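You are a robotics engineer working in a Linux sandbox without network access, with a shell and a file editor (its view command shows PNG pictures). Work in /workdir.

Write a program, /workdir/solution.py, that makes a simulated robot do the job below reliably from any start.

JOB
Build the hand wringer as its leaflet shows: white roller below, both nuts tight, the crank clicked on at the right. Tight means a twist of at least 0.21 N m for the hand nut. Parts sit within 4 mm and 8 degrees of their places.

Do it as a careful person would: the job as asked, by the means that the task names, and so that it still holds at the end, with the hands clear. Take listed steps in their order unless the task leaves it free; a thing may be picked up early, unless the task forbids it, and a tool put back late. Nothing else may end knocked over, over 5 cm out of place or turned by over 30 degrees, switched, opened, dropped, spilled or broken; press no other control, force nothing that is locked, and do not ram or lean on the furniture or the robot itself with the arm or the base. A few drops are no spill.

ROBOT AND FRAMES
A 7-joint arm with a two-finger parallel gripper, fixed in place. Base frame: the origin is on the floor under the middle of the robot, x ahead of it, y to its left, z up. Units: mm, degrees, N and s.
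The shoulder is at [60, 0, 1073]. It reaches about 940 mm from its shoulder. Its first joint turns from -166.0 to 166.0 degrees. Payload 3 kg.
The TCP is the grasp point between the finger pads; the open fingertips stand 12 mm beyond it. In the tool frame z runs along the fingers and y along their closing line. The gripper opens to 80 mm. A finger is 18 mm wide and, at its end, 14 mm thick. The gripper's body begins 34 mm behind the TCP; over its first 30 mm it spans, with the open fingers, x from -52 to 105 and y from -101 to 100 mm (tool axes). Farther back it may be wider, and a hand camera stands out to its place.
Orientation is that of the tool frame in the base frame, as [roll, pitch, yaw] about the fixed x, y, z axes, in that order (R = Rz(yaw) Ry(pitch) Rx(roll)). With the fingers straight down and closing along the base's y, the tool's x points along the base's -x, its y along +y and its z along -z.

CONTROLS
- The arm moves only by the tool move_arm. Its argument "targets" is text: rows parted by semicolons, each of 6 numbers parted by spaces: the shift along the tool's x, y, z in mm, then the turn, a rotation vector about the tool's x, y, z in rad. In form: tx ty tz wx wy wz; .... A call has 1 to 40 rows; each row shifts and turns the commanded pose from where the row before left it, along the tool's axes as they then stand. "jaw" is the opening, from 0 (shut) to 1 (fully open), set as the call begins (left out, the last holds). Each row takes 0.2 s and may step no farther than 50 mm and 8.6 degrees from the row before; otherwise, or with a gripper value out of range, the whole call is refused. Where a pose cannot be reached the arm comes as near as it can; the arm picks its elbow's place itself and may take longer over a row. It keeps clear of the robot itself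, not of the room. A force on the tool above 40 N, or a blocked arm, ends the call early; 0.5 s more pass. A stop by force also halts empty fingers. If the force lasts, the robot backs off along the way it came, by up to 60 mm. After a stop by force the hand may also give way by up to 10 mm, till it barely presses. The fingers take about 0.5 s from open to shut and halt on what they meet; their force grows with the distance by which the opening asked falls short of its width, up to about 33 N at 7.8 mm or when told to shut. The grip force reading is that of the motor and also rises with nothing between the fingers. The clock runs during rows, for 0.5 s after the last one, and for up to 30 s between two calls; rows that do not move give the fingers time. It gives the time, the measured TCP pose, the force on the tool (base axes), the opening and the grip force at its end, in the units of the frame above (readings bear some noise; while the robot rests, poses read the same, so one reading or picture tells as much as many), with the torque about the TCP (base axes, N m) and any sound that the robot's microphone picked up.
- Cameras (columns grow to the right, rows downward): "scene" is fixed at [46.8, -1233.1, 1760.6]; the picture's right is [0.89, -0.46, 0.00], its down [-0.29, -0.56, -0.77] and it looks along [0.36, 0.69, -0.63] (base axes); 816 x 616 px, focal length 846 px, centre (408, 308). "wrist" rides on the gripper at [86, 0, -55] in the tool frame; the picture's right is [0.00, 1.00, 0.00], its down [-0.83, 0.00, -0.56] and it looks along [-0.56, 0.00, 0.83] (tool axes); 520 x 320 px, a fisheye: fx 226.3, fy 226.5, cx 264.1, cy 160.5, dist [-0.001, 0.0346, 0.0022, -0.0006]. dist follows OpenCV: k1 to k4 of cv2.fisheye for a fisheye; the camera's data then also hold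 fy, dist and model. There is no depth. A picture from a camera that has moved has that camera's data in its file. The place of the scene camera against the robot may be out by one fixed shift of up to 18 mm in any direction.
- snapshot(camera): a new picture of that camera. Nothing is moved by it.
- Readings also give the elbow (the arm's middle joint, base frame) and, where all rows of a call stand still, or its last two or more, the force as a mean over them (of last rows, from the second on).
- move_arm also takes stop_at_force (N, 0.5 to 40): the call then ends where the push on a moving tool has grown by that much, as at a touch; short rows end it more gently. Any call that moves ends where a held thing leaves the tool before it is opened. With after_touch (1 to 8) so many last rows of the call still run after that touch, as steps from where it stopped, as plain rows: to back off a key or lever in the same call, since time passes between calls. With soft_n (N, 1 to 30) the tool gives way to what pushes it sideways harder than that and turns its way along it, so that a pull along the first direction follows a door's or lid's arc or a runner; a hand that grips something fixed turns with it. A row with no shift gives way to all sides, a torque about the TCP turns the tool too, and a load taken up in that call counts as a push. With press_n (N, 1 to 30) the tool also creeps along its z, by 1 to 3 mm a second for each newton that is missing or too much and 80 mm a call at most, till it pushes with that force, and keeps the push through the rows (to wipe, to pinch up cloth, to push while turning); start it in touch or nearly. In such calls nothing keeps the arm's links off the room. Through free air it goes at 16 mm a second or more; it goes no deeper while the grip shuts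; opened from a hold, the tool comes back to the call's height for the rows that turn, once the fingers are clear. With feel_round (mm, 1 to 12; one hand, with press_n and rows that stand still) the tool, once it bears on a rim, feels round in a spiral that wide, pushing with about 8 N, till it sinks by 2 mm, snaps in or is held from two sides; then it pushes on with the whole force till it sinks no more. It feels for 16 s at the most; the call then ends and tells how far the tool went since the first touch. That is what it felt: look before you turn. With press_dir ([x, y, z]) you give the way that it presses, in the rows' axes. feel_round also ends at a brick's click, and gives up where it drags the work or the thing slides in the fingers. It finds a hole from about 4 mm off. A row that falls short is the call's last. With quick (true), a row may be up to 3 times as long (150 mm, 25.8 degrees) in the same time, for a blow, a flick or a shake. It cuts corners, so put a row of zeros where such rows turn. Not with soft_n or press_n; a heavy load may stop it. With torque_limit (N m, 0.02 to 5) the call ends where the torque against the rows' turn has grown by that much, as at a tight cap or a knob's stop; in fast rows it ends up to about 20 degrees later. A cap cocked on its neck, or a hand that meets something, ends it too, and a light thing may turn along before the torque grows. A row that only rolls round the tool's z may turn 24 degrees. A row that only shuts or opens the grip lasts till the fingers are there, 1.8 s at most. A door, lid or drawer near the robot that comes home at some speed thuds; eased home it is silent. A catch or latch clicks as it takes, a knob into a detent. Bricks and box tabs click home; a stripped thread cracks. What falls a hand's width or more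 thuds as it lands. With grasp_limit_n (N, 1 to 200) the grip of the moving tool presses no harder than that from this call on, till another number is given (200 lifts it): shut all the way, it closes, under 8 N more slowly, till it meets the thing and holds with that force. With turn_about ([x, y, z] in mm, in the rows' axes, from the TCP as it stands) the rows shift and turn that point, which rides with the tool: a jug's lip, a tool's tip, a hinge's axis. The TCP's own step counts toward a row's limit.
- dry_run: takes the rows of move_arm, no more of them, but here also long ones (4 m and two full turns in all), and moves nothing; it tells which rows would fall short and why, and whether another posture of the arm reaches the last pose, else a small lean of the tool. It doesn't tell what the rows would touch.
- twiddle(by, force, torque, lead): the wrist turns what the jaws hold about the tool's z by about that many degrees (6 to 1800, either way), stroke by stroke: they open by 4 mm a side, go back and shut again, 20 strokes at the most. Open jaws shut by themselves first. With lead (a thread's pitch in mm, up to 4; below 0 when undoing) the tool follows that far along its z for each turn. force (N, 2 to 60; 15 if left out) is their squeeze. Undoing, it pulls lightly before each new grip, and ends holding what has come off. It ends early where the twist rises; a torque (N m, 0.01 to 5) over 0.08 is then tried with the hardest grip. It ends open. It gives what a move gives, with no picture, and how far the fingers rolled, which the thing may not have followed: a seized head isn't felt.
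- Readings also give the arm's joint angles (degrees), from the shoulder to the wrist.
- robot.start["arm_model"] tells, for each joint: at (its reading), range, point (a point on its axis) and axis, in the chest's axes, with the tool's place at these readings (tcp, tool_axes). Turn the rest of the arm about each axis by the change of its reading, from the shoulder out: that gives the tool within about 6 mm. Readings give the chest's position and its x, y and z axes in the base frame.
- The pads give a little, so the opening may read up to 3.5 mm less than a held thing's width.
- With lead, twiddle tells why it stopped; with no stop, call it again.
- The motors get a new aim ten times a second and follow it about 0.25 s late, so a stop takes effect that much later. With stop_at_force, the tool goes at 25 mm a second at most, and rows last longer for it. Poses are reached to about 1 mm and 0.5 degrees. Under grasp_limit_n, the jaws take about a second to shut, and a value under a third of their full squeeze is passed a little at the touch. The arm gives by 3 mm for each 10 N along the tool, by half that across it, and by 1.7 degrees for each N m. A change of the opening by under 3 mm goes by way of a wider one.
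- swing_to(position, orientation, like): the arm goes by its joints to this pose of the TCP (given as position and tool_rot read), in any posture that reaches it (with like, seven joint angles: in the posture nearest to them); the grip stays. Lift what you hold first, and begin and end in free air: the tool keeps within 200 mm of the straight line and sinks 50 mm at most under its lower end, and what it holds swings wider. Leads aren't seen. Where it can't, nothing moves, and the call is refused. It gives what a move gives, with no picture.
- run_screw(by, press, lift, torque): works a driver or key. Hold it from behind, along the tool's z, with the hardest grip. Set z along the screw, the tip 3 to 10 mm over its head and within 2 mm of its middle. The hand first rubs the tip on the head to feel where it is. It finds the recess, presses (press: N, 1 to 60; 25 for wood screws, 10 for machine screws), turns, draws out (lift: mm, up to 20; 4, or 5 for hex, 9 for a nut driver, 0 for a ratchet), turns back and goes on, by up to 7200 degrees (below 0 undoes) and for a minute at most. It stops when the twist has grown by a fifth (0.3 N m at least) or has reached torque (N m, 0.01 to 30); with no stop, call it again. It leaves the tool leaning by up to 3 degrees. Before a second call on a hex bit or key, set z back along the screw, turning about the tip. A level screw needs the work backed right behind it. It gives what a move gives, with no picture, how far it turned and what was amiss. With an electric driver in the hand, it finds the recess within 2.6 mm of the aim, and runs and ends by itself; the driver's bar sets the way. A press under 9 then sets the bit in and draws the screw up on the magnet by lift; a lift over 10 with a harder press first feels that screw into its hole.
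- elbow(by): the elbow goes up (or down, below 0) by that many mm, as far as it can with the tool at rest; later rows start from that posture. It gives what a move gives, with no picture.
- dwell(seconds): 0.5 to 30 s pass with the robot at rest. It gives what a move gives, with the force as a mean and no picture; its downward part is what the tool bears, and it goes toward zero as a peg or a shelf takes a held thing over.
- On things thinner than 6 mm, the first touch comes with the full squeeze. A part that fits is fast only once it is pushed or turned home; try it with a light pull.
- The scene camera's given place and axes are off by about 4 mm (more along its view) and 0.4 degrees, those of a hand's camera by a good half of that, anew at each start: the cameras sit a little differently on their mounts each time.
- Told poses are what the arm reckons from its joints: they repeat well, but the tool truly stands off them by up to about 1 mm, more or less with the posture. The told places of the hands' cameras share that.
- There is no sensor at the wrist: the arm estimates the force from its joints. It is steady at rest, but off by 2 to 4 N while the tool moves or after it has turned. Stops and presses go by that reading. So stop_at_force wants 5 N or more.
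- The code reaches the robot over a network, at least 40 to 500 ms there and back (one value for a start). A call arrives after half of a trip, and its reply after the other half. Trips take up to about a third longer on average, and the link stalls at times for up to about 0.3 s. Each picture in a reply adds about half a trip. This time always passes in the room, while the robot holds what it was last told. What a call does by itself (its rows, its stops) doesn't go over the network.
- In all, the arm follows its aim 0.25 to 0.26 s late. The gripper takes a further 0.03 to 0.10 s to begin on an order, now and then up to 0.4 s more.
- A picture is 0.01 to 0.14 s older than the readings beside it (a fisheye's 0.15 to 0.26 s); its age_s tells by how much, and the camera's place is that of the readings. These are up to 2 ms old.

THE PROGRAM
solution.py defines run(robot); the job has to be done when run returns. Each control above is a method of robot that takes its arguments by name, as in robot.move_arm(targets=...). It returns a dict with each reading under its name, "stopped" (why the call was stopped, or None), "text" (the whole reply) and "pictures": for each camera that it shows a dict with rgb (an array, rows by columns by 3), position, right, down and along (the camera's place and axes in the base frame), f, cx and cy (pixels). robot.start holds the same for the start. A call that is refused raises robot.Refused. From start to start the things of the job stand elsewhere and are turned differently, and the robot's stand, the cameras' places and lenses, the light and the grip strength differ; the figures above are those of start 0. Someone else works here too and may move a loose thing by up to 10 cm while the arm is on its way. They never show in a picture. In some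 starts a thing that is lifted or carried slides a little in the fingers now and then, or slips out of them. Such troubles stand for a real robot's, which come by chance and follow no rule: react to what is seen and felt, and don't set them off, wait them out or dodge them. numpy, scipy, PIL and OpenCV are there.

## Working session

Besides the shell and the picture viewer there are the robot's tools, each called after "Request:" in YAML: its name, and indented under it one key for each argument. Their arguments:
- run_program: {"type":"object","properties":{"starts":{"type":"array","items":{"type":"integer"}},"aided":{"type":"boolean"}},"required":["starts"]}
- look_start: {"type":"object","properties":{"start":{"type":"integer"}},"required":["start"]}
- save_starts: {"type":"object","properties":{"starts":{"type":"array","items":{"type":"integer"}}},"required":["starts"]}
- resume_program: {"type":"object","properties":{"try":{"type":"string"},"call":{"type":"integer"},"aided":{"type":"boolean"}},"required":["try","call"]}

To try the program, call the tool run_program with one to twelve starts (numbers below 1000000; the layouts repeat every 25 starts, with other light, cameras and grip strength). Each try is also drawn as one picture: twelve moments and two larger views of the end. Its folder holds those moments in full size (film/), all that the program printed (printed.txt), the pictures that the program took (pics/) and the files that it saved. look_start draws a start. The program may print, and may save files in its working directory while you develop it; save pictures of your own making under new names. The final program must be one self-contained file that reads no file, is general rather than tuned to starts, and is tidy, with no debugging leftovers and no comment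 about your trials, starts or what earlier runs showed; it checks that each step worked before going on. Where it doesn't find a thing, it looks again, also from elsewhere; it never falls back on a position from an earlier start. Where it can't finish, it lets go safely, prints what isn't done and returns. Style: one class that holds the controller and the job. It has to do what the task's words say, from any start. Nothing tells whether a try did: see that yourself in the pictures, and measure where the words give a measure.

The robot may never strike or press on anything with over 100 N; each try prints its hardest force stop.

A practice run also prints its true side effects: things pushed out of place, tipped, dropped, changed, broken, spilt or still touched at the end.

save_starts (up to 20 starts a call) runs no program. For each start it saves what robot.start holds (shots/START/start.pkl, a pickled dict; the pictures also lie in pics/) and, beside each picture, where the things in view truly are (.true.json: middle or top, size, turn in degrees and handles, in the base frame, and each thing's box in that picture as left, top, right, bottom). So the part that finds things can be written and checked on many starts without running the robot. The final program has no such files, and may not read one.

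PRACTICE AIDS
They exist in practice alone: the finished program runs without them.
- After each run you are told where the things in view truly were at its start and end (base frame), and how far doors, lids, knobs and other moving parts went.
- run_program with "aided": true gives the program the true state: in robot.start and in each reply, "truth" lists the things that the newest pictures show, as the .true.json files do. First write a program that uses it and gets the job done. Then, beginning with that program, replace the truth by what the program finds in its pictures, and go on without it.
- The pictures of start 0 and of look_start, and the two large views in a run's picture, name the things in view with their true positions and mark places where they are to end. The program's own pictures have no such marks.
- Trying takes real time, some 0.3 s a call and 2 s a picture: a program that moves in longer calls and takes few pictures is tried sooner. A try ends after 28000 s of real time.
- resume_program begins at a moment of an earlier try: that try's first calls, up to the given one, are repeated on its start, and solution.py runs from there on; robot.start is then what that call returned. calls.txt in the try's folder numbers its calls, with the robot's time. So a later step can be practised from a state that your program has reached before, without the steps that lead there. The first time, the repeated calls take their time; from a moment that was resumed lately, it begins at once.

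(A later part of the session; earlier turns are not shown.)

Request:
run_program:
  starts: [502,504,505,510,515,518,520,523]
  aided: true

```text
start 502: the program ran to its end; ended at 1355 s after 687 calls; force stops 0; side effects: none; picture: runs/054_start502/film.png
truly, at the start (base frame, mm): drain pan middle [368.0, 581.0, 752.0], turned -48.0 degrees; bearing block middle [306.0, 416.0, 762.0], turned -47.0 degrees; bearing block middle [518.0, 453.0, 762.0], turned 138.0 degrees; bearing block middle [264.0, 508.0, 762.0], turned 70.0 degrees; bearing block middle [399.0, 431.0, 762.0], turned -28.0 degrees; pressure pad middle [112.0, 405.0, 748.0], turned -161.0 degrees; buffer middle [257.0, 441.0, 752.0], turned -45.0 degrees; pressure pad middle [214.0, 395.0, 755.0], turned -133.0 degrees; buffer middle [197.0, 349.0, 752.0], turned -48.0 degrees; drive roller middle [528.0, 185.0, 765.0], turned 45.0 degrees; top roller middle [466.0, 141.0, 765.0], turned 45.0 degrees; top beam middle [848.0, -87.0, 749.0], turned -133.0 degrees; hand nut middle [827.0, 136.0, 750.0], turned 138.0 degrees; hand nut middle [844.0, 73.0, 750.0], turned -131.0 degrees; crank middle [728.0, -26.0, 771.0], turned -170.0 degrees; wringer board middle [551.0, 226.0, 747.0], turned -45.0 degrees
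truly, at the end (base frame, mm): drain pan middle [611.0, 285.0, 769.0], turned -45.0 degrees; bearing block middle [522.0, 374.0, 848.0], turned -45.0 degrees; bearing block middle [521.0, 374.0, 807.0], turned 135.0 degrees; bearing block middle [698.0, 197.0, 848.0], turned -45.0 degrees; bearing block middle [699.0, 197.0, 807.0], turned -45.0 degrees; pressure pad middle [699.0, 197.0, 881.0], turned 135.0 degrees; buffer middle [522.0, 374.0, 890.0], turned -45.0 degrees; pressure pad middle [522.0, 374.0, 881.0], turned 136.0 degrees; buffer middle [698.0, 197.0, 890.0], turned -49.0 degrees; drive roller middle [619.0, 276.0, 820.0], turned 45.0 degrees; top roller middle [611.0, 285.0, 861.0], turned 45.0 degrees; top beam middle [611.0, 285.0, 908.0], turned -45.0 degrees; hand nut middle [508.0, 359.0, 923.0], turned 134.0 degrees; hand nut middle [713.0, 211.0, 923.0], turned -170.0 degrees; crank middle [738.0, 157.0, 793.0], turned -135.0 degrees; wringer frame middle [610.0, 285.0, 835.0], turned -45.0 degrees
Trying again: TEST left upper block.
Trying again: TEST right pressure pad.
Trying again: TEST right buffer.
Trying again: TEST left hand nut.
Trying again: TEST crank.
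The wringer is built.

start 504: the program ran to its end; ended at 2757 s after 1510 calls; force stops 1, the hardest at 40 N; side effects: wr beam was dropped, not set down; wr idler was dropped, not set down; wr drive was dropped, not set down; wr pan was dropped, not set down; picture: runs/054_start504/film.png
truly, at the start (base frame, mm): drain pan middle [490.0, 624.0, 750.0], turned 31.0 degrees; bearing block middle [135.0, 542.0, 742.0], turned 177.0 degrees; bearing block middle [209.0, 409.0, 762.0], turned 99.0 degrees; bearing block middle [344.0, 460.0, 762.0], turned -68.0 degrees; bearing block middle [361.0, 369.0, 762.0], turned -176.0 degrees; pressure pad middle [285.0, 566.0, 755.0], turned 31.0 degrees; buffer middle [285.0, 344.0, 752.0], turned 19.0 degrees; pressure pad middle [183.0, 612.0, 743.0], turned -128.0 degrees; buffer middle [303.0, 491.0, 752.0], turned 38.0 degrees; drive roller middle [528.0, 255.0, 765.0], turned 45.0 degrees; top roller middle [466.0, 211.0, 765.0], turned 45.0 degrees; top beam middle [823.0, 24.0, 749.0], turned 45.0 degrees; hand nut middle [765.0, 150.0, 750.0], turned -76.0 degrees; hand nut middle [839.0, 129.0, 750.0], turned 41.0 degrees; crank middle [714.0, 9.0, 771.0], turned -122.0 degrees; wringer board middle [551.0, 296.0, 747.0], turned -45.0 degrees
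truly, at the end (base frame, mm): drain pan middle [611.0, 357.0, 766.0], turned -45.0 degrees; bearing block middle [699.0, 268.0, 848.0], turned 135.0 degrees; bearing block middle [523.0, 445.0, 848.0], turned 135.0 degrees; bearing block middle [699.0, 267.0, 807.0], turned 135.0 degrees; bearing block middle [522.0, 445.0, 807.0], turned -45.0 degrees; pressure pad middle [522.0, 444.0, 881.0], turned -45.0 degrees; buffer middle [699.0, 267.0, 890.0], turned -116.0 degrees; pressure pad middle [699.0, 267.0, 881.0], turned 135.0 degrees; buffer middle [523.0, 445.0, 890.0], turned 39.0 degrees; drive roller middle [621.0, 346.0, 820.0], turned 45.0 degrees; top roller middle [610.0, 357.0, 861.0], turned 45.0 degrees; top beam middle [610.0, 356.0, 908.0], turned -45.0 degrees; hand nut middle [508.0, 430.0, 923.0], turned -104.0 degrees; hand nut middle [714.0, 282.0, 923.0], turned 4.0 degrees; crank middle [741.0, 225.0, 791.0], turned 155.0 degrees; wringer board middle [551.0, 296.0, 747.0], turned -45.0 degrees
Trying again: TEST drain pan.
Trying again: TEST left lower block.
Trying again: TEST right lower block.
Trying again: TEST white roller.
Trying again: TEST right upper block.
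Trying again: TEST blue roller.
Trying again: TEST left pressure pad.
Trying again: TEST right pressure pad.
Trying again: the left buffer is not seen in its place.
Trying again: TEST right buffer.
Trying again: TEST top beam.
Trying again: the crank is not seen in its place.
Trying again: no crank is to be found.
Trying again: no crank is to be found.
Trying again: no crank is to be found.
Trying again: no crank is to be found.
Stopped: no crank is to be found. Not done: crank.

start 505: the program ran to its end; ended at 2126 s after 1054 calls; force stops 0; side effects: wr drive was dropped, not set down; wr pan was dropped, not set down; wr beam was dropped, not set down; picture: runs/054_start505/film.png
truly, at the start (base frame, mm): drain pan middle [30.0, 609.0, 752.0], turned 0.0 degrees; bearing block middle [-40.0, 366.0, 762.0], turned 86.0 degrees; bearing block middle [-16.0, 547.0, 762.0], turned 27.0 degrees; bearing block middle [37.0, 539.0, 762.0], turned -9.0 degrees; bearing block middle [15.0, 343.0, 762.0], turned 129.0 degrees; pressure pad middle [138.0, 462.0, 755.0], turned 56.0 degrees; buffer middle [15.0, 705.0, 740.0], turned -38.0 degrees; pressure pad middle [-121.0, 365.0, 751.0], turned -46.0 degrees; buffer middle [75.0, 679.0, 740.0], turned 57.0 degrees; drive roller middle [343.0, 454.0, 765.0], turned 90.0 degrees; top roller middle [330.0, 379.0, 765.0], turned 90.0 degrees; top beam middle [786.0, 476.0, 748.0], turned 168.0 degrees; hand nut middle [514.0, 587.0, 750.0], turned -24.0 degrees; hand nut middle [633.0, 629.0, 750.0], turned 21.0 degrees; crank middle [553.0, 512.0, 771.0], turned -124.0 degrees
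truly, at the end (base frame, mm): drain pan middle [330.0, 582.0, 766.0], turned -179.0 degrees; bearing block middle [455.0, 583.0, 848.0], turned 1.0 degrees; bearing block middle [205.0, 578.0, 807.0], turned 1.0 degrees; bearing block middle [455.0, 583.0, 807.0], turned 1.0 degrees; bearing block middle [205.0, 578.0, 848.0], turned -179.0 degrees; buffer middle [457.0, 584.0, 891.0], turned -24.0 degrees; pressure pad middle [456.0, 584.0, 881.0], turned -180.0 degrees; drive roller middle [342.0, 581.0, 820.0], turned 91.0 degrees; top roller middle [332.0, 580.0, 861.0], turned 91.0 degrees; top beam middle [331.0, 581.0, 908.0], turned 1.0 degrees; hand nut middle [455.0, 604.0, 923.0], turned -1.0 degrees; crank middle [510.0, 582.0, 793.0], turned -89.0 degrees; wringer frame middle [331.0, 581.0, 835.0], turned 1.0 degrees; wringer board middle [330.0, 499.0, 747.0], turned 0.0 degrees; wringer leaflet middle [386.0, 793.0, 863.0], turned 3.0 degrees
Trying again: TEST drain pan.
Trying again: a pose is out of reach.
Trying again: the arm did not get there (None).
Trying again: TEST left hand nut.
Trying again: TEST white roller.
Trying again: the left pressure pad is not seen in its place.
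Trying again: TEST right pressure pad.
Trying again: TEST left buffer.
Trying again: the right buffer is not seen in its place.
Trying again: TEST top beam.
Trying again: TEST crank.
The wringer is built.

start 510: the program ran to its end; ended at 8254 s after 4441 calls; force stops 0; side effects: none; picture: runs/054_start510/film.png
truly, at the start (base frame, mm): drain pan middle [310.0, 551.0, 752.0], turned -45.0 degrees; bearing block middle [57.0, 518.0, 750.0], turned 132.0 degrees; bearing block middle [202.0, 276.0, 762.0], turned -107.0 degrees; bearing block middle [160.0, 525.0, 762.0], turned 144.0 degrees; bearing block middle [377.0, 622.0, 750.0], turned -64.0 degrees; pressure pad middle [127.0, 603.0, 743.0], turned 17.0 degrees; buffer middle [320.0, 644.0, 740.0], turned -45.0 degrees; pressure pad middle [291.0, 423.0, 755.0], turned -3.0 degrees; buffer middle [93.0, 447.0, 752.0], turned -26.0 degrees; drive roller middle [422.0, 220.0, 765.0], turned 45.0 degrees; top roller middle [360.0, 176.0, 765.0], turned 45.0 degrees; top beam middle [600.0, -64.0, 749.0], turned 125.0 degrees; hand nut middle [667.0, 158.0, 750.0], turned -161.0 degrees; hand nut middle [710.0, 76.0, 750.0], turned 62.0 degrees; crank middle [653.0, 30.0, 771.0], turned -64.0 degrees; wringer frame middle [505.0, 321.0, 835.0], turned -45.0 degrees
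truly, at the end (base frame, mm): drain pan middle [504.0, 321.0, 766.0], turned -45.0 degrees; bearing block middle [416.0, 408.0, 848.0], turned 135.0 degrees; bearing block middle [593.0, 232.0, 848.0], turned 135.0 degrees; bearing block middle [416.0, 409.0, 807.0], turned 135.0 degrees; bearing block middle [593.0, 233.0, 807.0], turned -45.0 degrees; buffer middle [415.0, 409.0, 890.0], turned -45.0 degrees; pressure pad middle [415.0, 409.0, 881.0], turned -45.0 degrees; drive roller middle [514.0, 312.0, 820.0], turned 45.0 degrees; top roller middle [504.0, 320.0, 861.0], turned 45.0 degrees; top beam middle [504.0, 319.0, 908.0], turned 135.0 degrees; hand nut middle [618.0, 52.0, 754.0], turned 177.0 degrees; hand nut middle [401.0, 394.0, 923.0], turned 10.0 degrees; crank middle [655.0, 31.0, 771.0], turned -64.0 degrees; wringer frame middle [504.0, 321.0, 835.0], turned -45.0 degrees; wringer leaflet middle [646.0, 519.0, 863.0], turned -51.0 degrees; wringer board middle [445.0, 261.0, 747.0], turned -45.0 degrees
Trying again: TEST left lower block.
Trying again: TEST right upper block.
Trying again: there is no clear way for the arm.
Trying again: TEST left pressure pad.
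Trying again: TEST right pressure pad.
Trying again: TEST right buffer.
Trying again: TEST top beam.
Trying again: a pose is out of reach.
Trying again: the top beam slipped out of the fingers.
Trying again: TEST left hand nut.
Trying again: the hand nut could not be picked up the right way.
Trying again: the hand nut could not be picked up the right way.
Trying again: no hand nut is to be found.
Trying again: no hand nut is to be found.
Trying again: no hand nut is to be found.
Stopped: no hand nut is to be found. Not done: right hand nut, crank.

start 515: the program ran to its end; ended at 551 s after 289 calls; force stops 0; side effects: none; picture: runs/054_start515/film.png
truly, at the start (base frame, mm): drain pan middle [452.0, 480.0, 752.0], turned -45.0 degrees; bearing block middle [221.0, 482.0, 750.0], turned 60.0 degrees; bearing block middle [305.0, 569.0, 742.0], turned 66.0 degrees; bearing block middle [349.0, 205.0, 762.0], turned -93.0 degrees; bearing block middle [549.0, 515.0, 750.0], turned -130.0 degrees; pressure pad middle [382.0, 420.0, 755.0], turned -147.0 degrees; buffer middle [416.0, 282.0, 752.0], turned -27.0 degrees; pressure pad middle [162.0, 427.0, 742.0], turned -23.0 degrees; buffer middle [329.0, 515.0, 752.0], turned 152.0 degrees; drive roller middle [564.0, 149.0, 765.0], turned 45.0 degrees; top roller middle [501.0, 105.0, 765.0], turned 45.0 degrees; top beam middle [808.0, -150.0, 749.0], turned -41.0 degrees; hand nut middle [851.0, 130.0, 750.0], turned -29.0 degrees; hand nut middle [857.0, 3.0, 750.0], turned -38.0 degrees; crank middle [800.0, 41.0, 771.0], turned -95.0 degrees; wringer frame middle [646.0, 250.0, 835.0], turned -45.0 degrees
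truly, at the end (base frame, mm): drain pan middle [647.0, 251.0, 766.0], turned -45.0 degrees; bearing block middle [305.0, 569.0, 742.0], turned 81.0 degrees; bearing block middle [558.0, 339.0, 848.0], turned -45.0 degrees; bearing block middle [558.0, 339.0, 807.0], turned 135.0 degrees; pressure pad middle [382.0, 420.0, 755.0], turned -147.0 degrees; buffer middle [416.0, 282.0, 752.0], turned -27.0 degrees; pressure pad middle [162.0, 427.0, 742.0], turned -23.0 degrees; drive roller middle [564.0, 149.0, 765.0], turned 45.0 degrees; top roller middle [501.0, 105.0, 765.0], turned 45.0 degrees; top beam middle [808.0, -150.0, 749.0], turned -41.0 degrees; hand nut middle [851.0, 130.0, 750.0], turned -29.0 degrees; hand nut middle [857.0, 3.0, 750.0], turned -38.0 degrees; crank middle [800.0, 41.0, 771.0], turned -95.0 degrees; wringer frame middle [646.0, 250.0, 835.0], turned -45.0 degrees; wringer board middle [586.0, 190.0, 747.0], turned -45.0 degrees; wringer leaflet middle [824.0, 418.0, 863.0], turned -37.0 degrees
Trying again: TEST drain pan.
Trying again: the left lower block is not seen in its place.
Trying again: the left lower block is not seen in its place.
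Trying again: the bearing block cannot be got at where it lies.
Trying again: the bearing block cannot be got at where it lies.
Trying again: the bearing block cannot be got at where it lies.
Stopped: the bearing block cannot be got at where it lies. Not done: left lower block, right lower block, white roller, left upper block, right upper block, blue roller, left pressure pad, right pressure pad, left buffer, right buffer, top beam, left hand nut, right hand nut, crank.

start 518: the program ran to its end; ended at 1797 s after 736 calls; force stops 0; side effects: none; picture: runs/054_start518/film.png
truly, at the start (base frame, mm): drain pan middle [305.0, 743.0, 752.0], turned 128.0 degrees; bearing block middle [143.0, 604.0, 762.0], turned 47.0 degrees; bearing block middle [194.0, 538.0, 762.0], turned -45.0 degrees; bearing block middle [123.0, 665.0, 762.0], turned 142.0 degrees; bearing block middle [180.0, 466.0, 762.0], turned -170.0 degrees; pressure pad middle [138.0, 741.0, 748.0], turned -36.0 degrees; buffer middle [135.0, 497.0, 752.0], turned 46.0 degrees; pressure pad middle [75.0, 557.0, 755.0], turned 180.0 degrees; buffer middle [209.0, 733.0, 752.0], turned 61.0 degrees; drive roller middle [422.0, 361.0, 765.0], turned 45.0 degrees; top roller middle [360.0, 317.0, 765.0], turned 45.0 degrees; top beam middle [818.0, 98.0, 737.0], turned 48.0 degrees; hand nut middle [684.0, 367.0, 750.0], turned 112.0 degrees; hand nut middle [789.0, 228.0, 750.0], turned 10.0 degrees; crank middle [718.0, 157.0, 771.0], turned 42.0 degrees; wringer frame middle [505.0, 462.0, 835.0], turned -45.0 degrees
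truly, at the end (base frame, mm): drain pan middle [504.0, 462.0, 766.0], turned 135.0 degrees; bearing block middle [416.0, 550.0, 848.0], turned 135.0 degrees; bearing block middle [416.0, 551.0, 807.0], turned -45.0 degrees; bearing block middle [416.0, 550.0, 888.0], turned 135.0 degrees; bearing block middle [593.0, 374.0, 807.0], turned 135.0 degrees; pressure pad middle [138.0, 741.0, 748.0], turned -36.0 degrees; buffer middle [135.0, 497.0, 752.0], turned 46.0 degrees; pressure pad middle [75.0, 557.0, 755.0], turned 180.0 degrees; buffer middle [209.0, 733.0, 752.0], turned 61.0 degrees; drive roller middle [513.0, 453.0, 820.0], turned 45.0 degrees; top roller middle [360.0, 317.0, 765.0], turned 45.0 degrees; top beam middle [818.0, 98.0, 737.0], turned 48.0 degrees; hand nut middle [684.0, 367.0, 750.0], turned 112.0 degrees; hand nut middle [789.0, 228.0, 750.0], turned 10.0 degrees; crank middle [717.0, 157.0, 771.0], turned 42.0 degrees; wringer frame middle [505.0, 462.0, 835.0], turned -45.0 degrees
Trying again: TEST drain pan.
Trying again: TEST right lower block.
Trying again: the left upper block is not seen in its place.
Trying again: the left upper block is not seen in its place.
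Trying again: no bearing block is to be found.
Trying again: no bearing block is to be found.
Trying again: no bearing block is to be found.
Stopped: no bearing block is to be found. Not done: left upper block, right upper block, blue roller, left pressure pad, right pressure pad, left buffer, right buffer, top beam, left hand nut, right hand nut, crank.

start 520: the program ran to its end; ended at 283 s after 126 calls; force stops 0; side effects: none; picture: runs/054_start520/film.png
truly, at the start (base frame, mm): drain pan middle [750.0, 178.0, 752.0], turned -133.0 degrees; bearing block middle [453.0, 137.0, 762.0], turned -165.0 degrees; bearing block middle [520.0, 24.0, 762.0], turned -17.0 degrees; bearing block middle [591.0, 52.0, 762.0], turned 0.0 degrees; bearing block middle [564.0, 292.0, 750.0], turned 75.0 degrees; pressure pad middle [542.0, 129.0, 755.0], turned -86.0 degrees; buffer middle [499.0, 283.0, 740.0], turned 0.0 degrees; pressure pad middle [446.0, 77.0, 755.0], turned 62.0 degrees; buffer middle [562.0, 218.0, 752.0], turned 88.0 degrees; drive roller middle [554.0, -193.0, 765.0], turned 0.0 degrees; top roller middle [479.0, -180.0, 765.0], turned 0.0 degrees; top beam middle [580.0, -645.0, 747.0], turned -124.0 degrees; hand nut middle [733.0, -369.0, 750.0], turned 166.0 degrees; hand nut middle [739.0, -475.0, 750.0], turned 99.0 degrees; crank middle [571.0, -472.0, 771.0], turned -22.0 degrees; wringer board middle [599.0, -180.0, 747.0], turned -90.0 degrees
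truly, at the end (base frame, mm): drain pan middle [583.0, -180.0, 752.0], turned -90.0 degrees; bearing block middle [452.0, 137.0, 762.0], turned -165.0 degrees; bearing block middle [519.0, 24.0, 762.0], turned -17.0 degrees; bearing block middle [590.0, 52.0, 762.0], turned 0.0 degrees; bearing block middle [564.0, 292.0, 750.0], turned 75.0 degrees; pressure pad middle [541.0, 129.0, 755.0], turned -86.0 degrees; buffer middle [499.0, 283.0, 740.0], turned 0.0 degrees; pressure pad middle [445.0, 77.0, 755.0], turned 62.0 degrees; buffer middle [561.0, 218.0, 752.0], turned 88.0 degrees; drive roller middle [517.0, -193.0, 762.0], turned 180.0 degrees; top roller middle [478.0, -180.0, 765.0], turned 0.0 degrees; top beam middle [580.0, -645.0, 747.0], turned -124.0 degrees; hand nut middle [732.0, -369.0, 750.0], turned 166.0 degrees; hand nut middle [738.0, -475.0, 750.0], turned 99.0 degrees; crank middle [571.0, -472.0, 771.0], turned -22.0 degrees; wringer frame middle [683.0, -180.0, 835.0], turned -90.0 degrees
Trying again: TEST drain pan.
Trying again: the fingers did not close square on the drain pan.
Trying again: the drain pan cannot be got at where it lies.
Trying again: the drain pan cannot be got at where it lies.
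Trying again: the drain pan cannot be got at where it lies.
Stopped: the drain pan cannot be got at where it lies. Not done: drain pan, left lower block, right lower block, white roller, left upper block, right upper block, blue roller, left pressure pad, right pressure pad, left buffer, right buffer, top beam, left hand nut, right hand nut, crank.

start 523: the program ran to its end; ended at 3367 s after 1750 calls; force stops 0; side effects: wr drive was dropped, not set down; wr beam was dropped, not set down; wr pan was dropped, not set down; wr crank was dropped, not set down; picture: runs/054_start523/film.png
truly, at the start (base frame, mm): drain pan middle [310.0, 692.0, 752.0], turned -45.0 degrees; bearing block middle [151.0, 696.0, 762.0], turned -155.0 degrees; bearing block middle [36.0, 678.0, 750.0], turned -84.0 degrees; bearing block middle [144.0, 766.0, 750.0], turned 39.0 degrees; bearing block middle [245.0, 549.0, 762.0], turned -26.0 degrees; pressure pad middle [369.0, 761.0, 743.0], turned -81.0 degrees; buffer middle [301.0, 538.0, 752.0], turned -66.0 degrees; pressure pad middle [272.0, 623.0, 755.0], turned -167.0 degrees; buffer middle [179.0, 613.0, 752.0], turned -6.0 degrees; drive roller middle [422.0, 361.0, 765.0], turned 45.0 degrees; top roller middle [360.0, 317.0, 765.0], turned 45.0 degrees; top beam middle [711.0, 64.0, 749.0], turned -118.0 degrees; hand nut middle [656.0, 341.0, 750.0], turned -123.0 degrees; hand nut middle [765.0, 291.0, 750.0], turned -47.0 degrees; crank middle [641.0, 213.0, 771.0], turned 24.0 degrees; wringer board middle [445.0, 402.0, 747.0], turned -45.0 degrees
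truly, at the end (base frame, mm): drain pan middle [504.0, 462.0, 766.0], turned 135.0 degrees; bearing block middle [593.0, 373.0, 807.0], turned 135.0 degrees; bearing block middle [416.0, 550.0, 848.0], turned -45.0 degrees; bearing block middle [593.0, 374.0, 848.0], turned -45.0 degrees; bearing block middle [416.0, 550.0, 807.0], turned -45.0 degrees; pressure pad middle [416.0, 550.0, 881.0], turned 135.0 degrees; pressure pad middle [593.0, 373.0, 881.0], turned 135.0 degrees; drive roller middle [513.0, 453.0, 820.0], turned -135.0 degrees; top roller middle [504.0, 462.0, 861.0], turned 45.0 degrees; top beam middle [504.0, 462.0, 908.0], turned -45.0 degrees; hand nut middle [401.0, 536.0, 923.0], turned 177.0 degrees; hand nut middle [607.0, 388.0, 923.0], turned -99.0 degrees; crank middle [603.0, 325.0, 772.0], turned -52.0 degrees; wringer frame middle [504.0, 462.0, 835.0], turned -45.0 degrees; wringer board middle [445.0, 402.0, 747.0], turned -45.0 degrees; wringer leaflet middle [720.0, 535.0, 863.0], turned -42.0 degrees
Trying again: TEST drain pan.
Trying again: the white roller is not seen in its place.
Trying again: the left upper block is not seen in its place.
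Trying again: TEST right upper block.
Trying again: the left pressure pad is not seen in its place.
Trying again: TEST right pressure pad.
solution.py:2057: UserWarning: Gimbal lock detected. Setting third angle to zero since it is not possible to uniquely determine all angles.
  _D.log.write(' '.join(_f(x) for x in a) + '\n'); _D.log.flush()
Trying again: TEST top beam.
Trying again: TEST crank.
Trying again: no crank is to be found.
Trying again: no crank is to be found.
Trying again: no crank is to be found.
Trying again: no crank is to be found.
Stopped: no crank is to be found. Not done: crank.
```

```bash
cd /workdir; ls runs | tail -12; ./lh 054_start515 'built|frame|TROUBLE' 220 | head -80
```

```text
050_start209
051_start209
052_start209
053_start212
054_start502
054_start504
054_start505
054_start510
054_start515
054_start518
054_start520
054_start523
rough frame [645.9 249.5 727.9 0.00 0.00 135.0] 0.89 [645.0 249.5 741.5 -0.00 0.00 -45.3]
frame [645.8 249.9 742.3 -0.12 -0.03 -45.0] mount [0.34 1.70 -0.60 0.07 -0.09 -0.25] 0.78 [4.97 0.03 -0.30]
TROUBLE TEST drain pan
 #21 frame frame [0.04 1.25 -0.08 0.00 -0.00 -0.05] score 0.35 L549 pics [19]
 #23 frame frame [-0.07 0.08 -0.10 0.00 0.00 -0.03] score 0.39 L695 pics [21]
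 #24 built drain pan [-0.09 0.42 13.3 0.17 -0.51 0.08] score 0.31 pics [21]
 #27 frame frame [-0.18 -1.26 0.03 -0.00 -0.00 0.19] score 0.47 L1712 pics [25]
 #28 built bearing block [-124.6 -0.72 128.7 0.16 0.16 0.10] score 0.10 pics [25]
 #29 frame frame [-0.03 0.31 0.09 -0.00 -0.00 -0.08] score 0.40 L3947 pics [25, 26]
 #30 built bearing block [-125.2 -0.16 154.0 0.22 0.02 -0.63] score 0.11 pics [25, 26]
 #31 frame frame [0.02 -0.03 0.13 -0.01 -0.00 0.00] score 0.38 L6189 pics [25, 26, 27]
 #32 built bearing block [-125.6 -0.01 153.9 0.73 0.25 -0.91] score 0.12 pics [25, 26, 27]
TROUBLE the left lower block is not seen in its place
 #37 frame frame [0.34 0.31 0.10 -0.00 -0.00 -0.01] score 0.46 L1839 pics [43]
 #38 frame frame [-0.04 -0.47 0.07 -0.00 -0.00 0.04] score 0.43 L2063 pics [44]
 #39 built bearing block [-124.7 -0.38 83.3 0.15 0.05 0.09] score 0.36 pics [44]
 #40 frame frame [-0.14 0.30 0.01 -0.00 -0.00 -0.03] score 0.40 L4295 pics [44, 45]
 #41 built bearing block [-124.8 0.41 83.4 0.04 0.03 0.20] score 0.41 pics [44, 45]
 #42 frame frame [-0.04 -0.00 -0.02 -0.01 -0.00 0.01] score 0.40 L6516 pics [44, 45, 46]
 #43 built bearing block [-124.7 0.44 83.4 0.11 -0.02 0.22] score 0.44 pics [44, 45, 46]
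TROUBLE the left lower block is not seen in its place
TROUBLE the bearing block cannot be got at where it lies
TROUBLE the bearing block cannot be got at where it lies
TROUBLE the bearing block cannot be got at where it lies
TROUBLE the bearing block cannot be got at where it lies
```

```bash
cd /workdir; wc -l src/*; cat src/h_build.py
```

```text
   161 src/a_geom.py
   188 src/b_parts.py
   132 src/c_arm.py
   283 src/d_search.py
   207 src/d_vision.py
   240 src/e_motion.py
   182 src/f_find.py
   390 src/g_grip.py
   266 src/h_build.py
  2049 total

    # ------------------------------------------------------------ building

    def over(self, step, seat, height):
        """The tool pose that has the held part this far above its seat."""
        return self.frame @ pose(height * step.seat[:3, 2]) @ seat @ inv(self.held.in_hand)

    def offset(self, step, seat):
        """Where the gripped spot of the held part is, in the axes of its seat."""
        spot = inv(self.held.in_hand)[:3, 3]
        offset = (apply(inv(self.frame), self.tool[:3, 3]) - apply(seat, spot)) @ step.seat[:3, :3]
        LOG("offset", offset)  # DEV
        return offset

    def check_frame(self, views, frame=None):
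        """Follows the frame, which stands loose on the board. False if the views show that it is not there."""
        frame = self.frame if frame is None else frame
        screens = [(part.kind.body, frame @ inv(self.frame) @ part.pose) for part in self.built.values()]
        screens += [(self.held.kind.body, self.tool @ self.held.in_hand)] if self.held else []
        shown = sum(outline(FRAME.body, frame, view, screens).lengths.sum() for view in views)
        if shown < 300:
            return True
        readings = [fit(FRAME.body, frame, views, (mm, mm, 0.3, 0.02, 0.02, degrees), reaches, screens, frame)
                    for mm, degrees, reaches in ((1.5, 0.2, (4, 3, 2, 1.5)), (4, 1, (10, 8, 6, 4, 3, 2, 1.5)))]
        scores = [rating(FRAME, reading, views, screens) for reading in readings]
        nudged = int(scores[1] > max(0.3, 1.3 * scores[0]))
        frame, score = readings[nudged], scores[nudged]
        SEEN("frame", Record(kind=FRAME, pose=frame, score=f"{score:.2f} L{shown:.0f}" + nudged * " NUDGED"), views)  # DEV
        if score < 0.2:
            return shown < 1000 or score == 0
        for part in self.built.values():
            part.pose = frame @ inv(self.frame) @ part.pose
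        self.frame = frame
        return True

    def find_frame_again(self):
        view = self.look_at(apply(self.frame, 60 * EZ), 400, heading(self.frame[:3, 1]))
        places = itertools.product(range(-120, 121, 30), range(-120, 121, 30), range(-28, 29, 4))
        poses = [self.frame @ shift(x, y) @ turn(EZ, yaw) for x, y, yaw in places]
        frame = scan(FRAME, poses, [view], (10, 10, 0.3, 0.02, 0.02, 3))
        if not self.check_frame([view], frame) and not self.check_frame([view]):
            raise Trouble("the frame is nowhere to be seen")
        for s in SIDES:
            post = apply(self.frame, (s * POST_X, 0, 150))
            self.check_frame([view, self.look_at(post, 200, heading(self.frame[:3, 1]) + s * 60)])

    def has_tipped(self, view):
        """Reads the hold anew, and tells whether the part has turned in the fingers."""
        before = self.held.in_hand
        self.check_hold(view)
        return gap(before, self.held.in_hand)[1] > 5

    def line_up(self, step):
        """Brings the held part before its place. Gives its seat, turned to suit the hold."""
        for _ in range(3):
            plan = self.choose_grip(self.held, self.present_hold(), *self.seats(step))
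            if not plan:
                break
            seat = pose(-step.slack * step.seat[:3, 2]) @ inv(self.frame) @ plan.end
            self.travel(self.over(step, seat, step.entry + 12))
            view = self.look()
            tipped = self.has_tipped(view)
            if not self.check_frame([view]):
                raise Upset("the frame is not where it was")
            if not tipped:
                self.move(self.over(step, seat, step.entry + 10), self.over(step, seat, step.entry + 4), speed=50)
                MARK("lined")  # DEV
                return seat
        raise Trouble(f"the {step.name} sits badly in the fingers")

    def feel(self, step, radius, force):
        self.move(rest=10, press_n=force, feel_round=radius, press_dir=self.in_tool(-(self.frame @ step.seat)[:3, 2]))

    def lower_in(self, step):
        """Lowers the held part into its place, feeling for it where it catches, and lets go once it is deep enough.
        The pan is always felt in, as it stands hardly higher with one end on its rim."""
        deep_enough = lambda: self.offset(step, seat)[2] < step.slack + 2.5
        for radius in (3, 6):
            seat = self.line_up(step)
            self.move(self.over(step, seat, step.slack - 1), stop_at_force=7, speed=15)
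            for _ in range(2):
                if not deep_enough():
                    self.feel(step, radius, 8)
            if deep_enough() and not (step.kind.long and self.has_tipped(self.look())):
                if step.kind is PAN:
                    self.feel(step, 3, 8)
                    self.offset(step, seat)  # DEV
                return self.let_go(away=EZ * (step.entry - step.slack + 30))
            self.move(shift(z=step.entry + 12 - self.offset(step, seat)[2]) @ self.aim, speed=50)
        raise Trouble(f"the {step.name} does not go in")

    def click_on(self, step):
        """Pushes the crank onto the shaft till it clicks. A short, light pull tries it and draws the roller back
        to the middle of its play."""
        for radius, force in ((3, 12), (5, 14), (5, 17)):
            seat, self.clicked = self.line_up(step), False
            self.move(self.over(step, seat, -3), stop_at_force=6, speed=10)
            for _ in range(2):
                if not self.clicked:
                    self.feel(step, radius, force)
            outward = self.frame[:3, 0]
            self.move(pose(1.5 * outward) @ self.tool, speed=8)
            if self.clicked:
                return self.let_go()
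            self.move(pose((step.entry + 12 - self.offset(step, seat)[2]) * outward) @ self.aim, stop_at_force=12, speed=20)
        raise Trouble("the crank does not click on")

    def inspect(self, step, views):
        """Where the views show the step's part on or above its seat."""
        sort, seat = step.kind, self.frame @ step.seat
        screens = self.screens(seat[:3, 3], self.built.get(step.name))
        if sort.long:
            shifts = np.mgrid[-12:13:2, -4:5:2, 0:step.entry:2].reshape(3, -1).T
        else:
            shifts = np.outer(np.arange(-3, 3), EZ)
        shifts, guesses = shifts @ seat[:3, :3].T, []
        rolls = range(0, 360, 6) if sort is CRANK else range(0, 60, 6) if sort is NUT else (0,)
        for roll, height in itertools.product(rolls, (0,) if sort.long else np.arange(2, step.entry, 6)):
            T = seat @ shift(z=height) @ turn(EZ, roll)
            scores = likeness(sort, T, views, shifts, screens, rough=True)
            guesses.append((scores.max(), pose(shifts[scores.argmax()]) @ T))
        guesses = [seat] + [guess for _, guess in sorted(guesses, key=lambda guess: -guess[0])[:3]]
        readings = [fit(sort.body, T, views, (1.5, 1.5, 1.5, 1, 1, 4), (3, 2, 1.5), screens, T) for T in guesses]
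        scores = np.array([rating(sort, T, views, screens) for T in readings])
        best = scores.argmax() if scores.max() > 1.15 * scores[0] else 0
        offset = (inv(seat) @ readings[best])[:3, 3]
        part = Record(kind=sort, pose=readings[best], score=scores[best], tipped=True, offset=offset)
        SEEN("built", part, views)  # DEV
        return part

    def confirm(self, step):
        """Looks at the part just put in. It stays on the list of built parts only if it sits in its place."""
        middle = apply(self.frame @ step.seat, step.kind.spot)
        facing = heading(self.frame[:3, 1] if step.kind.long else self.frame[:3, 3] - middle)
        self.move(rest=1, opening=80)
        views = []
        for turned in (None, 0, 60):
            views.append(self.look() if turned is None else self.look_at(middle, 170, facing + turned))
            if not self.check_frame(views) and turned is not None:
                self.find_frame_again()
                views = [self.look_at(apply(self.frame @ step.seat, step.kind.spot), 170, facing)]
            part = self.inspect(step, views)
            TRUTH(step.kind.name.split()[-1])  # DEV
            seated = (np.abs(part.offset) < (3, 3, step.slack + 3 if step.kind is NUT else 3)).all()
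            if seated and part.score > (0.22 if turned is None else 0.16):
                self.built[step.name] = part
                return
        del self.built[step.name]
        if part.score > 0.15 and step.kind.long:
            self.loose.append(part)
        self.hint(step.kind, middle)
        raise Trouble(f"the {step.name} is not seen in its place")

    def put_in(self, step):
        if step.name not in self.built:
            if step.kind.long and step.kind is not PAN:
                self.make_room(step)
            self.fetch(step)
            try:
                (self.click_on if step.kind is CRANK else self.lower_in)(step)
            except Lost:
                if np.linalg.norm((inv(self.frame @ step.seat) @ self.tool)[:2, 3]) > 30:
                    raise
            self.built[step.name] = Record(kind=step.kind, pose=self.frame @ step.seat)
        self.confirm(step)

    def twists(self, count, degrees, enough=np.inf):
        """Rolls the hand clockwise in steps and gives the torque against it after each."""
        torques = []
        while len(torques) < count and max(torques, default=0) < enough:
            self.move(self.aim @ turn(EZ, degrees))
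            torques.append(self.reply["ft_torque"][2])
        LOG("   torques", np.array(torques))  # DEV
        return np.array(torques)

    def take_nut(self, nut, roll=0.0):
        """Puts the open fingers round a nut on its stud, with the wrist this far from the middle of its range."""
        tools = np.array([aimed(-EZ, turn(EZ, yaw)[:3, 0], nut.pose[:3, 3] + 15 * EZ) for yaw in range(0, 360, 10)])
        joints, spare = postures(self.arm, tools)
        tool = tools[np.where(spare > 0, np.abs(joints[:, 6] - (self.arm.low + self.arm.high)[6] / 2 - roll), 999).argmin()]
        self.move(rest=1, opening=46)
        self.travel(shift(z=30) @ tool)
        if self.move(tool, stop_at_force=10, speed=25) and gap(self.tool, tool)[0] > 3:
            raise Trouble("the fingers met something on their way to the nut")

    def tighten(self, step):
        """Runs a nut down till it is seen on the beam, then turns it on till the twist is well over the one asked."""
        felt = [0.0]
        for _ in range(6):
            self.take_nut(self.built[step.name])
            turns = np.clip(self.built[step.name].offset[2] / THREAD + 0.5, 1, 3)
            stopped = self.note(self.robot.twiddle(by=round(360 * turns), lead=THREAD, torque=TIGHT))
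            self.settle(self.tool)
            self.move(shift(z=25) @ self.aim, opening=60)
            view = self.look()
            self.check_frame([view])
            nut = self.inspect(step, [view])
            TRUTH("nut")  # DEV
            if nut.score > 0.12:
                self.built[step.name] = nut
            if self.built[step.name].offset[2] > (3 if stopped else 1):
                continue
            self.take_nut(self.built[step.name], -40)
            start = self.aim
            for _ in range(4):
                idle = self.twists(6, 4).mean()
                self.move(rest=3, opening=0)
                felt.append(np.sort(self.twists(12, 5, idle + 2.8 * TIGHT) - idle)[-2:].mean())
                LOG("twist", felt[-1], idle)  # DEV
                self.move(rest=2, opening=46)
                if any(min(felt[-strokes:]) > margin * TIGHT for strokes, margin in ((1, 2.1), (2, 1.5), (3, 1.3))):
                    self.move(shift(z=40) @ self.aim)
                    return
                self.move(start)
        raise Trouble(f"the {step.name} does not get tight")

    # ------------------------------------------------------------ the job

    def insist(self, action, *arguments, tries=6):
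        """Does something, and tries again with empty hands when it goes wrong."""
        upset = False
        for attempt in range(tries):
            try:
                if upset and self.wood is not None:
                    self.move(shift(z=60) @ self.aim, speed=50)
                    self.find_frame_again()
                if self.held:
                    self.set_down(self.held.origin)
                return action(*arguments)
            except (Trouble, ValueError, self.robot.Refused) as trouble:
                upset = isinstance(trouble, Upset)
                LOG("TROUBLE", trouble)  # DEV
                if attempt == tries - 1:
                    raise Trouble(str(trouble)) from trouble
                print(f"Trying again: {trouble}.")

    def get_bearings(self):
        if getattr(self, "resumed", False): return  # DEV
        self.survey([self.find_workplace()])

    def stand_back(self):
        self.move(self.way_out(self.aim, self.joints)[0], speed=100)
        self.move(shift(z=40) @ self.aim, opening=80)

    def work(self):
        to_do = list(LEAFLET)
        to_do = [step for step in to_do if step.name not in self.built]  # DEV
        try:
            self.insist(self.get_bearings, tries=3)
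            while to_do:
                MARK(to_do[0].name)  # DEV
                self.insist(self.put_in, to_do[0])
                if to_do[0].kind is NUT:
                    self.insist(self.tighten, to_do[0], tries=2)
                to_do.pop(0)
            print("The wringer is built.")
        except Trouble as trouble:
            print(f"Stopped: {trouble}. Not done: {', '.join(step.name for step in to_do)}.")
        MARK("end")  # DEV
        if self.frame is not None:
            with contextlib.suppress(Trouble):
                self.insist(self.stand_back, tries=3)


def run(robot):
    Wringer(robot).work()
```

```bash
cd /workdir; ./lh 054_start515 . 200 | head -70; cat dev/drop.py; ls runs/054_start515 | head -30; ls runs/054_start515/pics | sed -n 1,80p | tr '\n' ' '
```

```text
   c1 t2 move_  [-120.9 -57.8 348.5] F [0.28 -0.14 0.70] w 80.00  
   c2 t4 move_  [-1.68 -2.86 345.7] F [1.29 1.54 1.40] w 80.00  
rough frame [645.9 249.5 727.9 0.00 0.00 135.0] 0.89 [645.0 249.5 741.5 -0.00 0.00 -45.3]
   c5 t9 move_  [-127.0 0.30 250.3] F [3.38 3.98 -0.60] w 80.00  
   POSTURE from [27.6 33.4 0.50 68.0 -6.00 97.7 -16.6] wanted [34.4 13.8 0.00 112.7 -0.00 53.5 -85.6] got [20.5 14.1 14.7 112.8 -4.60 53.4 -82.6] 0.68 0.30 None
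   c8 t14 move_  [-125.4 0.87 250.4] F [1.41 0.57 -0.10] w 80.00  
   c9 t17 move_  [-123.1 1.17 250.1] F [-0.49 -1.35 1.00] w 80.00  
   POSTURE from [34.0 13.9 0.25 112.6 -0.15 53.4 -10.7] wanted [34.1 14.0 0.00 112.4 -0.00 53.6 64.1] got [45.1 14.2 -11.7 112.5 3.70 53.5 61.6] 0.51 0.20 None
   c12 t21 move_  [155.5 -5.23 245.3] F [-1.05 -1.35 1.50] w 80.00  
   c15 t26 move_  [141.0 -4.24 245.4] F [0.99 0.43 0.10] w 80.00  
   POSTURE from [8.40 37.3 -1.90 76.2 17.3 75.0 29.4] wanted [11.0 33.2 -0.95 82.7 8.65 68.3 -38.5] got [4.50 33.4 7.50 82.8 3.60 68.1 -35.9] 0.48 0.24 None
   c16 t29 move_  [123.1 -0.71 250.0] F [3.52 3.27 -1.20] w 80.00  
   POSTURE from [11.0 33.2 -0.95 82.7 8.65 68.3 -38.5] wanted [13.6 29.2 0.00 89.3 -0.00 61.5 -106.4] got [-0.90 30.3 17.7 89.2 -9.80 62.2 -100.9] 0.83 0.25 None
calibrations [0.77 0.77]
frame [645.8 249.9 742.3 -0.12 -0.03 -45.0] mount [0.34 1.70 -0.60 0.07 -0.09 -0.25] 0.78 [4.97 0.03 -0.30]
card [20.1 148.8 -8.40 -30.0 -0.01 8.15]
   c19 t42 move_  [312.4 -52.0 194.3] F [1.55 1.98 0.10] w 80.00  
   POSTURE from [12.2 29.3 1.60 89.1 -0.60 61.8 -106.0] wanted [5.10 61.0 0.00 43.2 -22.6 85.0 -66.1] got [11.6 60.8 -14.7 45.0 -10.1 82.8 -69.3] 0.38 0.33 None
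   c22 t47 move_  [368.7 -130.9 191.9] F [1.49 0.21 0.50] w 80.00  
   c25 t52 move_  [-1.67 -137.2 194.0] F [1.13 1.98 0.00] w 80.00  
   POSTURE from [-7.40 47.6 -0.60 66.9 0.60 65.5 -8.20] wanted [20.8 15.9 0.00 115.9 -10.2 70.6 -18.9] got [11.4 16.0 10.0 116.1 -12.8 70.8 -16.7] 0.99 0.24 None
   c28 t56 move_  [-324.3 -157.6 194.5] F [2.33 2.76 -0.60] w 80.00  
   POSTURE from [20.2 15.8 0.50 116.1 -10.3 70.4 -18.6] wanted [60.6 5.00 0.00 131.5 -12.7 65.2 -21.8] got [39.8 5.30 21.1 131.4 -14.7 65.8 -20.4] 0.46 0.22 None
   c31 t61 move_  [-384.1 -90.8 194.2] F [0.50 -0.64 -0.30] w 80.00  
   c34 t65 move_  [-340.6 63.3 194.5] F [0.71 1.27 0.60] w 80.00  
collect blue roller 1 [0.42]
 #0 found blue roller [0.29 -204.9 20.4 0.00 -0.01 0.06] score 0.42 pics [7, 0]
collect white roller 1 [0.37 0.19 0.13 0.12 0.07 0.08]
 #1 found white roller [0.61 -130.4 20.1 0.00 -0.01 -0.04] score 0.37 pics [7, 8]
collect drain pan 1 [0.49 0.51 0.07 0.06]
 #2 found drain pan [-299.9 24.4 1.24 -0.26 -0.26 0.04] score 0.51 pics [10, 9]
collect buffer 2 [0.54 0.54 0.13]
 #3 found buffer [-411.5 -37.4 -0.38 0.01 -0.00 0.38] score 0.54 pics [10, 9]
 #4 found buffer [-184.3 -139.9 -0.39 0.00 0.01 -0.78] score 0.54 pics [8, 7]
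collect crank 1 [0.43]
 #5 found crank [238.7 -18.5 -0.07 0.01 -0.00 -50.1] score 0.43 pics [5, 6]
collect bearing block 4 [0.29 0.23 0.38 0.33 0.06 0.04 0.06 0.03 0.05 0.09 0.06 0.03 0.04 0.07 0.04 0.25 0.08]
 #6 found bearing block [-454.1 -33.3 -0.28 -55.5 90.0 70.0] score 0.38 pics [9, 10]
 #7 found bearing block [-177.4 -241.8 -0.46 -0.00 -0.01 132.3] score 0.33 pics [8, 7]
 #8 found bearing block [-464.3 -137.4 -12.6 0.01 -0.01 105.7] score 0.29 pics [9, 8]
 #9 found bearing block [-255.8 118.6 -12.5 -0.02 -0.01 95.1] score 0.23 pics [10, 0]
collect pressure pad 2 [0.33 0.36 0.06 0.05 0.09 0.08 0.08 0.14 0.09 0.07 0.05 0.07 0.06 0.07 0.07 0.06 0.13 0.06]
 #10 found pressure pad [-306.5 -67.3 -0.21 -0.01 -0.00 78.3] score 0.36 pics [10, 9]
 #11 found pressure pad [-454.7 -212.5 0.27 -172.9 90.0 28.9] score 0.33 pics [9, 8]
collect hand nut 2 [0.34 0.08 0.11 0.34 0.12 0.06 0.11 0.07 0.08 0.06 0.07 0.07 0.06 0.05 0.06]
 #12 found hand nut [323.3 -26.2 -0.32 -0.00 -0.01 32.9] score 0.34 pics [5, 6]
 #13 found hand nut [230.4 59.5 -0.14 -0.01 -0.01 48.0] score 0.34 pics [5, 6]
collect top beam 1 [0.52 0.13 0.12 0.15 0.09 0.07]
 #14 found top beam [396.5 -168.3 -2.16 0.02 0.01 4.20] score 0.52 pics [6, 5]
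== MARK drain pan call 36 cpu 108
   c37 t97 move_  [-300.1 35.3 140.2] F [1.70 1.13 -0.50] w 80.00  
   c40 t100 move_ jaw=0.93 [-300.4 35.3 140.3] F [1.20 1.35 -0.80] w 74.00  
   c41 t103 move_  [-300.9 24.7 63.5] F [-0.56 0.28 1.70] w 74.00  
   POSTURE from [50.2 33.2 0.30 97.8 1.30 60.8 4.70] wanted [50.8 35.0 0.00 110.9 -0.45 34.5 96.2] got [65.2 36.2 -14.5 110.4 14.0 35.6 87.2] 0.80 0.39 None
 #15 kept drain pan [-300.1 24.1 -0.55 -1.08 -0.11 0.12] score 0.40 pics [11, 12]
   face [0.83 0.91]
   last view 0.26 truth off [0.42 1.17 1.08]
plan 5.24 grip [0.00 -0.00 17.0 180.0 0.00 180.0] skew [0.00 0.00 0.00] open 74 direct True change 1.81 0.84
   c44 t109 move_ stop_at_force=10 [-300.3 24.3 16.2] F [-0.78 1.20 1.10] w 74.00  
   c45 t110 move_ jaw=0.00 [-300.3 24.4 16.2] F [-1.06 -0.36 0.90] w 55.80 g 27.10  
   c46 t111 move_  [-300.3 24.8 61.7] F [-0.99 1.84 -1.80] w 55.80  
 #16 held drain pan [-299.7 24.9 44.7 -1.07 0.20 0.04] score 0.30 pics [13]
   slide [-0.03 0.00 -0.16 0.00 0.35 0.25] [0.30 0.26 0.22 0.12] truth off [-0.03 0.23 -0.86]
   c48 t114 move_  [-300.1 24.2 230.6] F [0.35 0.64 -0.40] w 55.80  
   c49 t114 move_  [-290.4 17.5 230.7] F [-0.07 1.06 -0.10] w 55.80  
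DROP drain pan [-290.2 17.2 214.1 -1.08 0.23 -0.02]
   c50 t115 move_ jaw=0.80 [-290.5 17.6 230.9] F [-0.85 2.12 1.20] w 63.80 {'mean force': [0.78, 1.64, 0.5], 'heard': 'thud'} 
== MARK dropped call 50 cpu 111
TROUBLE TEST drain pan
   c51 t116 move_ jaw=1.00 [-290.5 17.6 230.8] F [-0.99 2.12 0.71] w 79.80  
import random
_X = Record(held=None, when=None, done=set(), rng=None)
_plain_move = Wringer.move
def _move(self, *targets, speed=150.0, **k):
    """Practice only: opens the fingers at a random moment of a carry, once a part."""
    if _X.rng is None: _X.rng = random.Random(int(abs(self.mount).sum() * 1e6) + int(time.time()))
    if self.held is not _X.held:
        _X.held = self.held; _X.when = _X.rng.uniform(1.0, 8.0)
    name = self.held and self.next_step(self.held.kind).name
    if name and name not in _X.done and targets and 'press_n' not in k and not getattr(self, 'resumed', False):
        here = self.aim
        for i, target in enumerate(targets):
            d, a = gap(here, target); t = 0.2 * (int(max(d / (0.2 * speed), a / 7.5)) + 1)
            if _X.when < t:
                _X.done.add(name)
                _plain_move(self, *targets[:i], between(here, target, max(_X.when, 0) / t), speed=speed, **k)
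                LOG('DROP', name, inv(self.frame) @ self.tool @ self.held.in_hand)
                _plain_move(self, rest=1, opening=self.held.width + 8)
                sort, at, self.held = self.held.kind, apply(self.tool @ self.held.in_hand, self.held.kind.spot), None
                self.hint(sort, at); MARK('dropped')
                raise Lost('TEST ' + name)
            _X.when -= t; here = target
    return _plain_move(self, *targets, speed=speed, **k)
Wringer.move = _move
calls.txt
film
film.png
log.txt
pics
printed.txt
seen.pkl
solution.py
state_107.pkl
state_203.pkl
state_287.pkl
state_36.pkl
state_50.pkl
state_78.pkl
state_85.pkl
000_scene.json 000_scene.png 000_wrist.json 000_wrist.png 005_wrist.json 005_wrist.png 009_wrist.json 009_wrist.png 014_wrist.json 014_wrist.png 018_wrist.json 018_wrist.png 023_wrist.json 023_wrist.png 027_wrist.json 027_wrist.png 031_wrist.json 031_wrist.png 035_wrist.json 035_wrist.png 038_wrist.json 038_wrist.png 042_wrist.json 042_wrist.png 046_wrist.json 046_wrist.png 050_wrist.json 050_wrist.png 055_wrist.json 055_wrist.png 060_wrist.json 060_wrist.png 068_wrist.json 068_wrist.png 072_wrist.json 072_wrist.png 076_wrist.json 076_wrist.png 080_wrist.json 080_wrist.png 085_wrist.json 085_wrist.png 096_wrist.json 096_wrist.png 099_wrist.json 099_wrist.png 105_wrist.json 105_wrist.png 112_wrist.json 112_wrist.png 122_wrist.json 122_wrist.png 127_wrist.json 127_wrist.png 133_wrist.json 133_wrist.png 136_wrist.json 136_wrist.png 139_wrist.json 139_wrist.png 142_wrist.json 142_wrist.png 151_wrist.json 151_wrist.png 157_wrist.json 157_wrist.png 165_wrist.json 165_wrist.png 171_wrist.json 171_wrist.png 180_wrist.json 180_wrist.png 186_wrist.json 186_wrist.png 189_wrist.json 189_wrist.png 196_wrist.json 196_wrist.png 202_wrist.json 202_wrist.png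 
```

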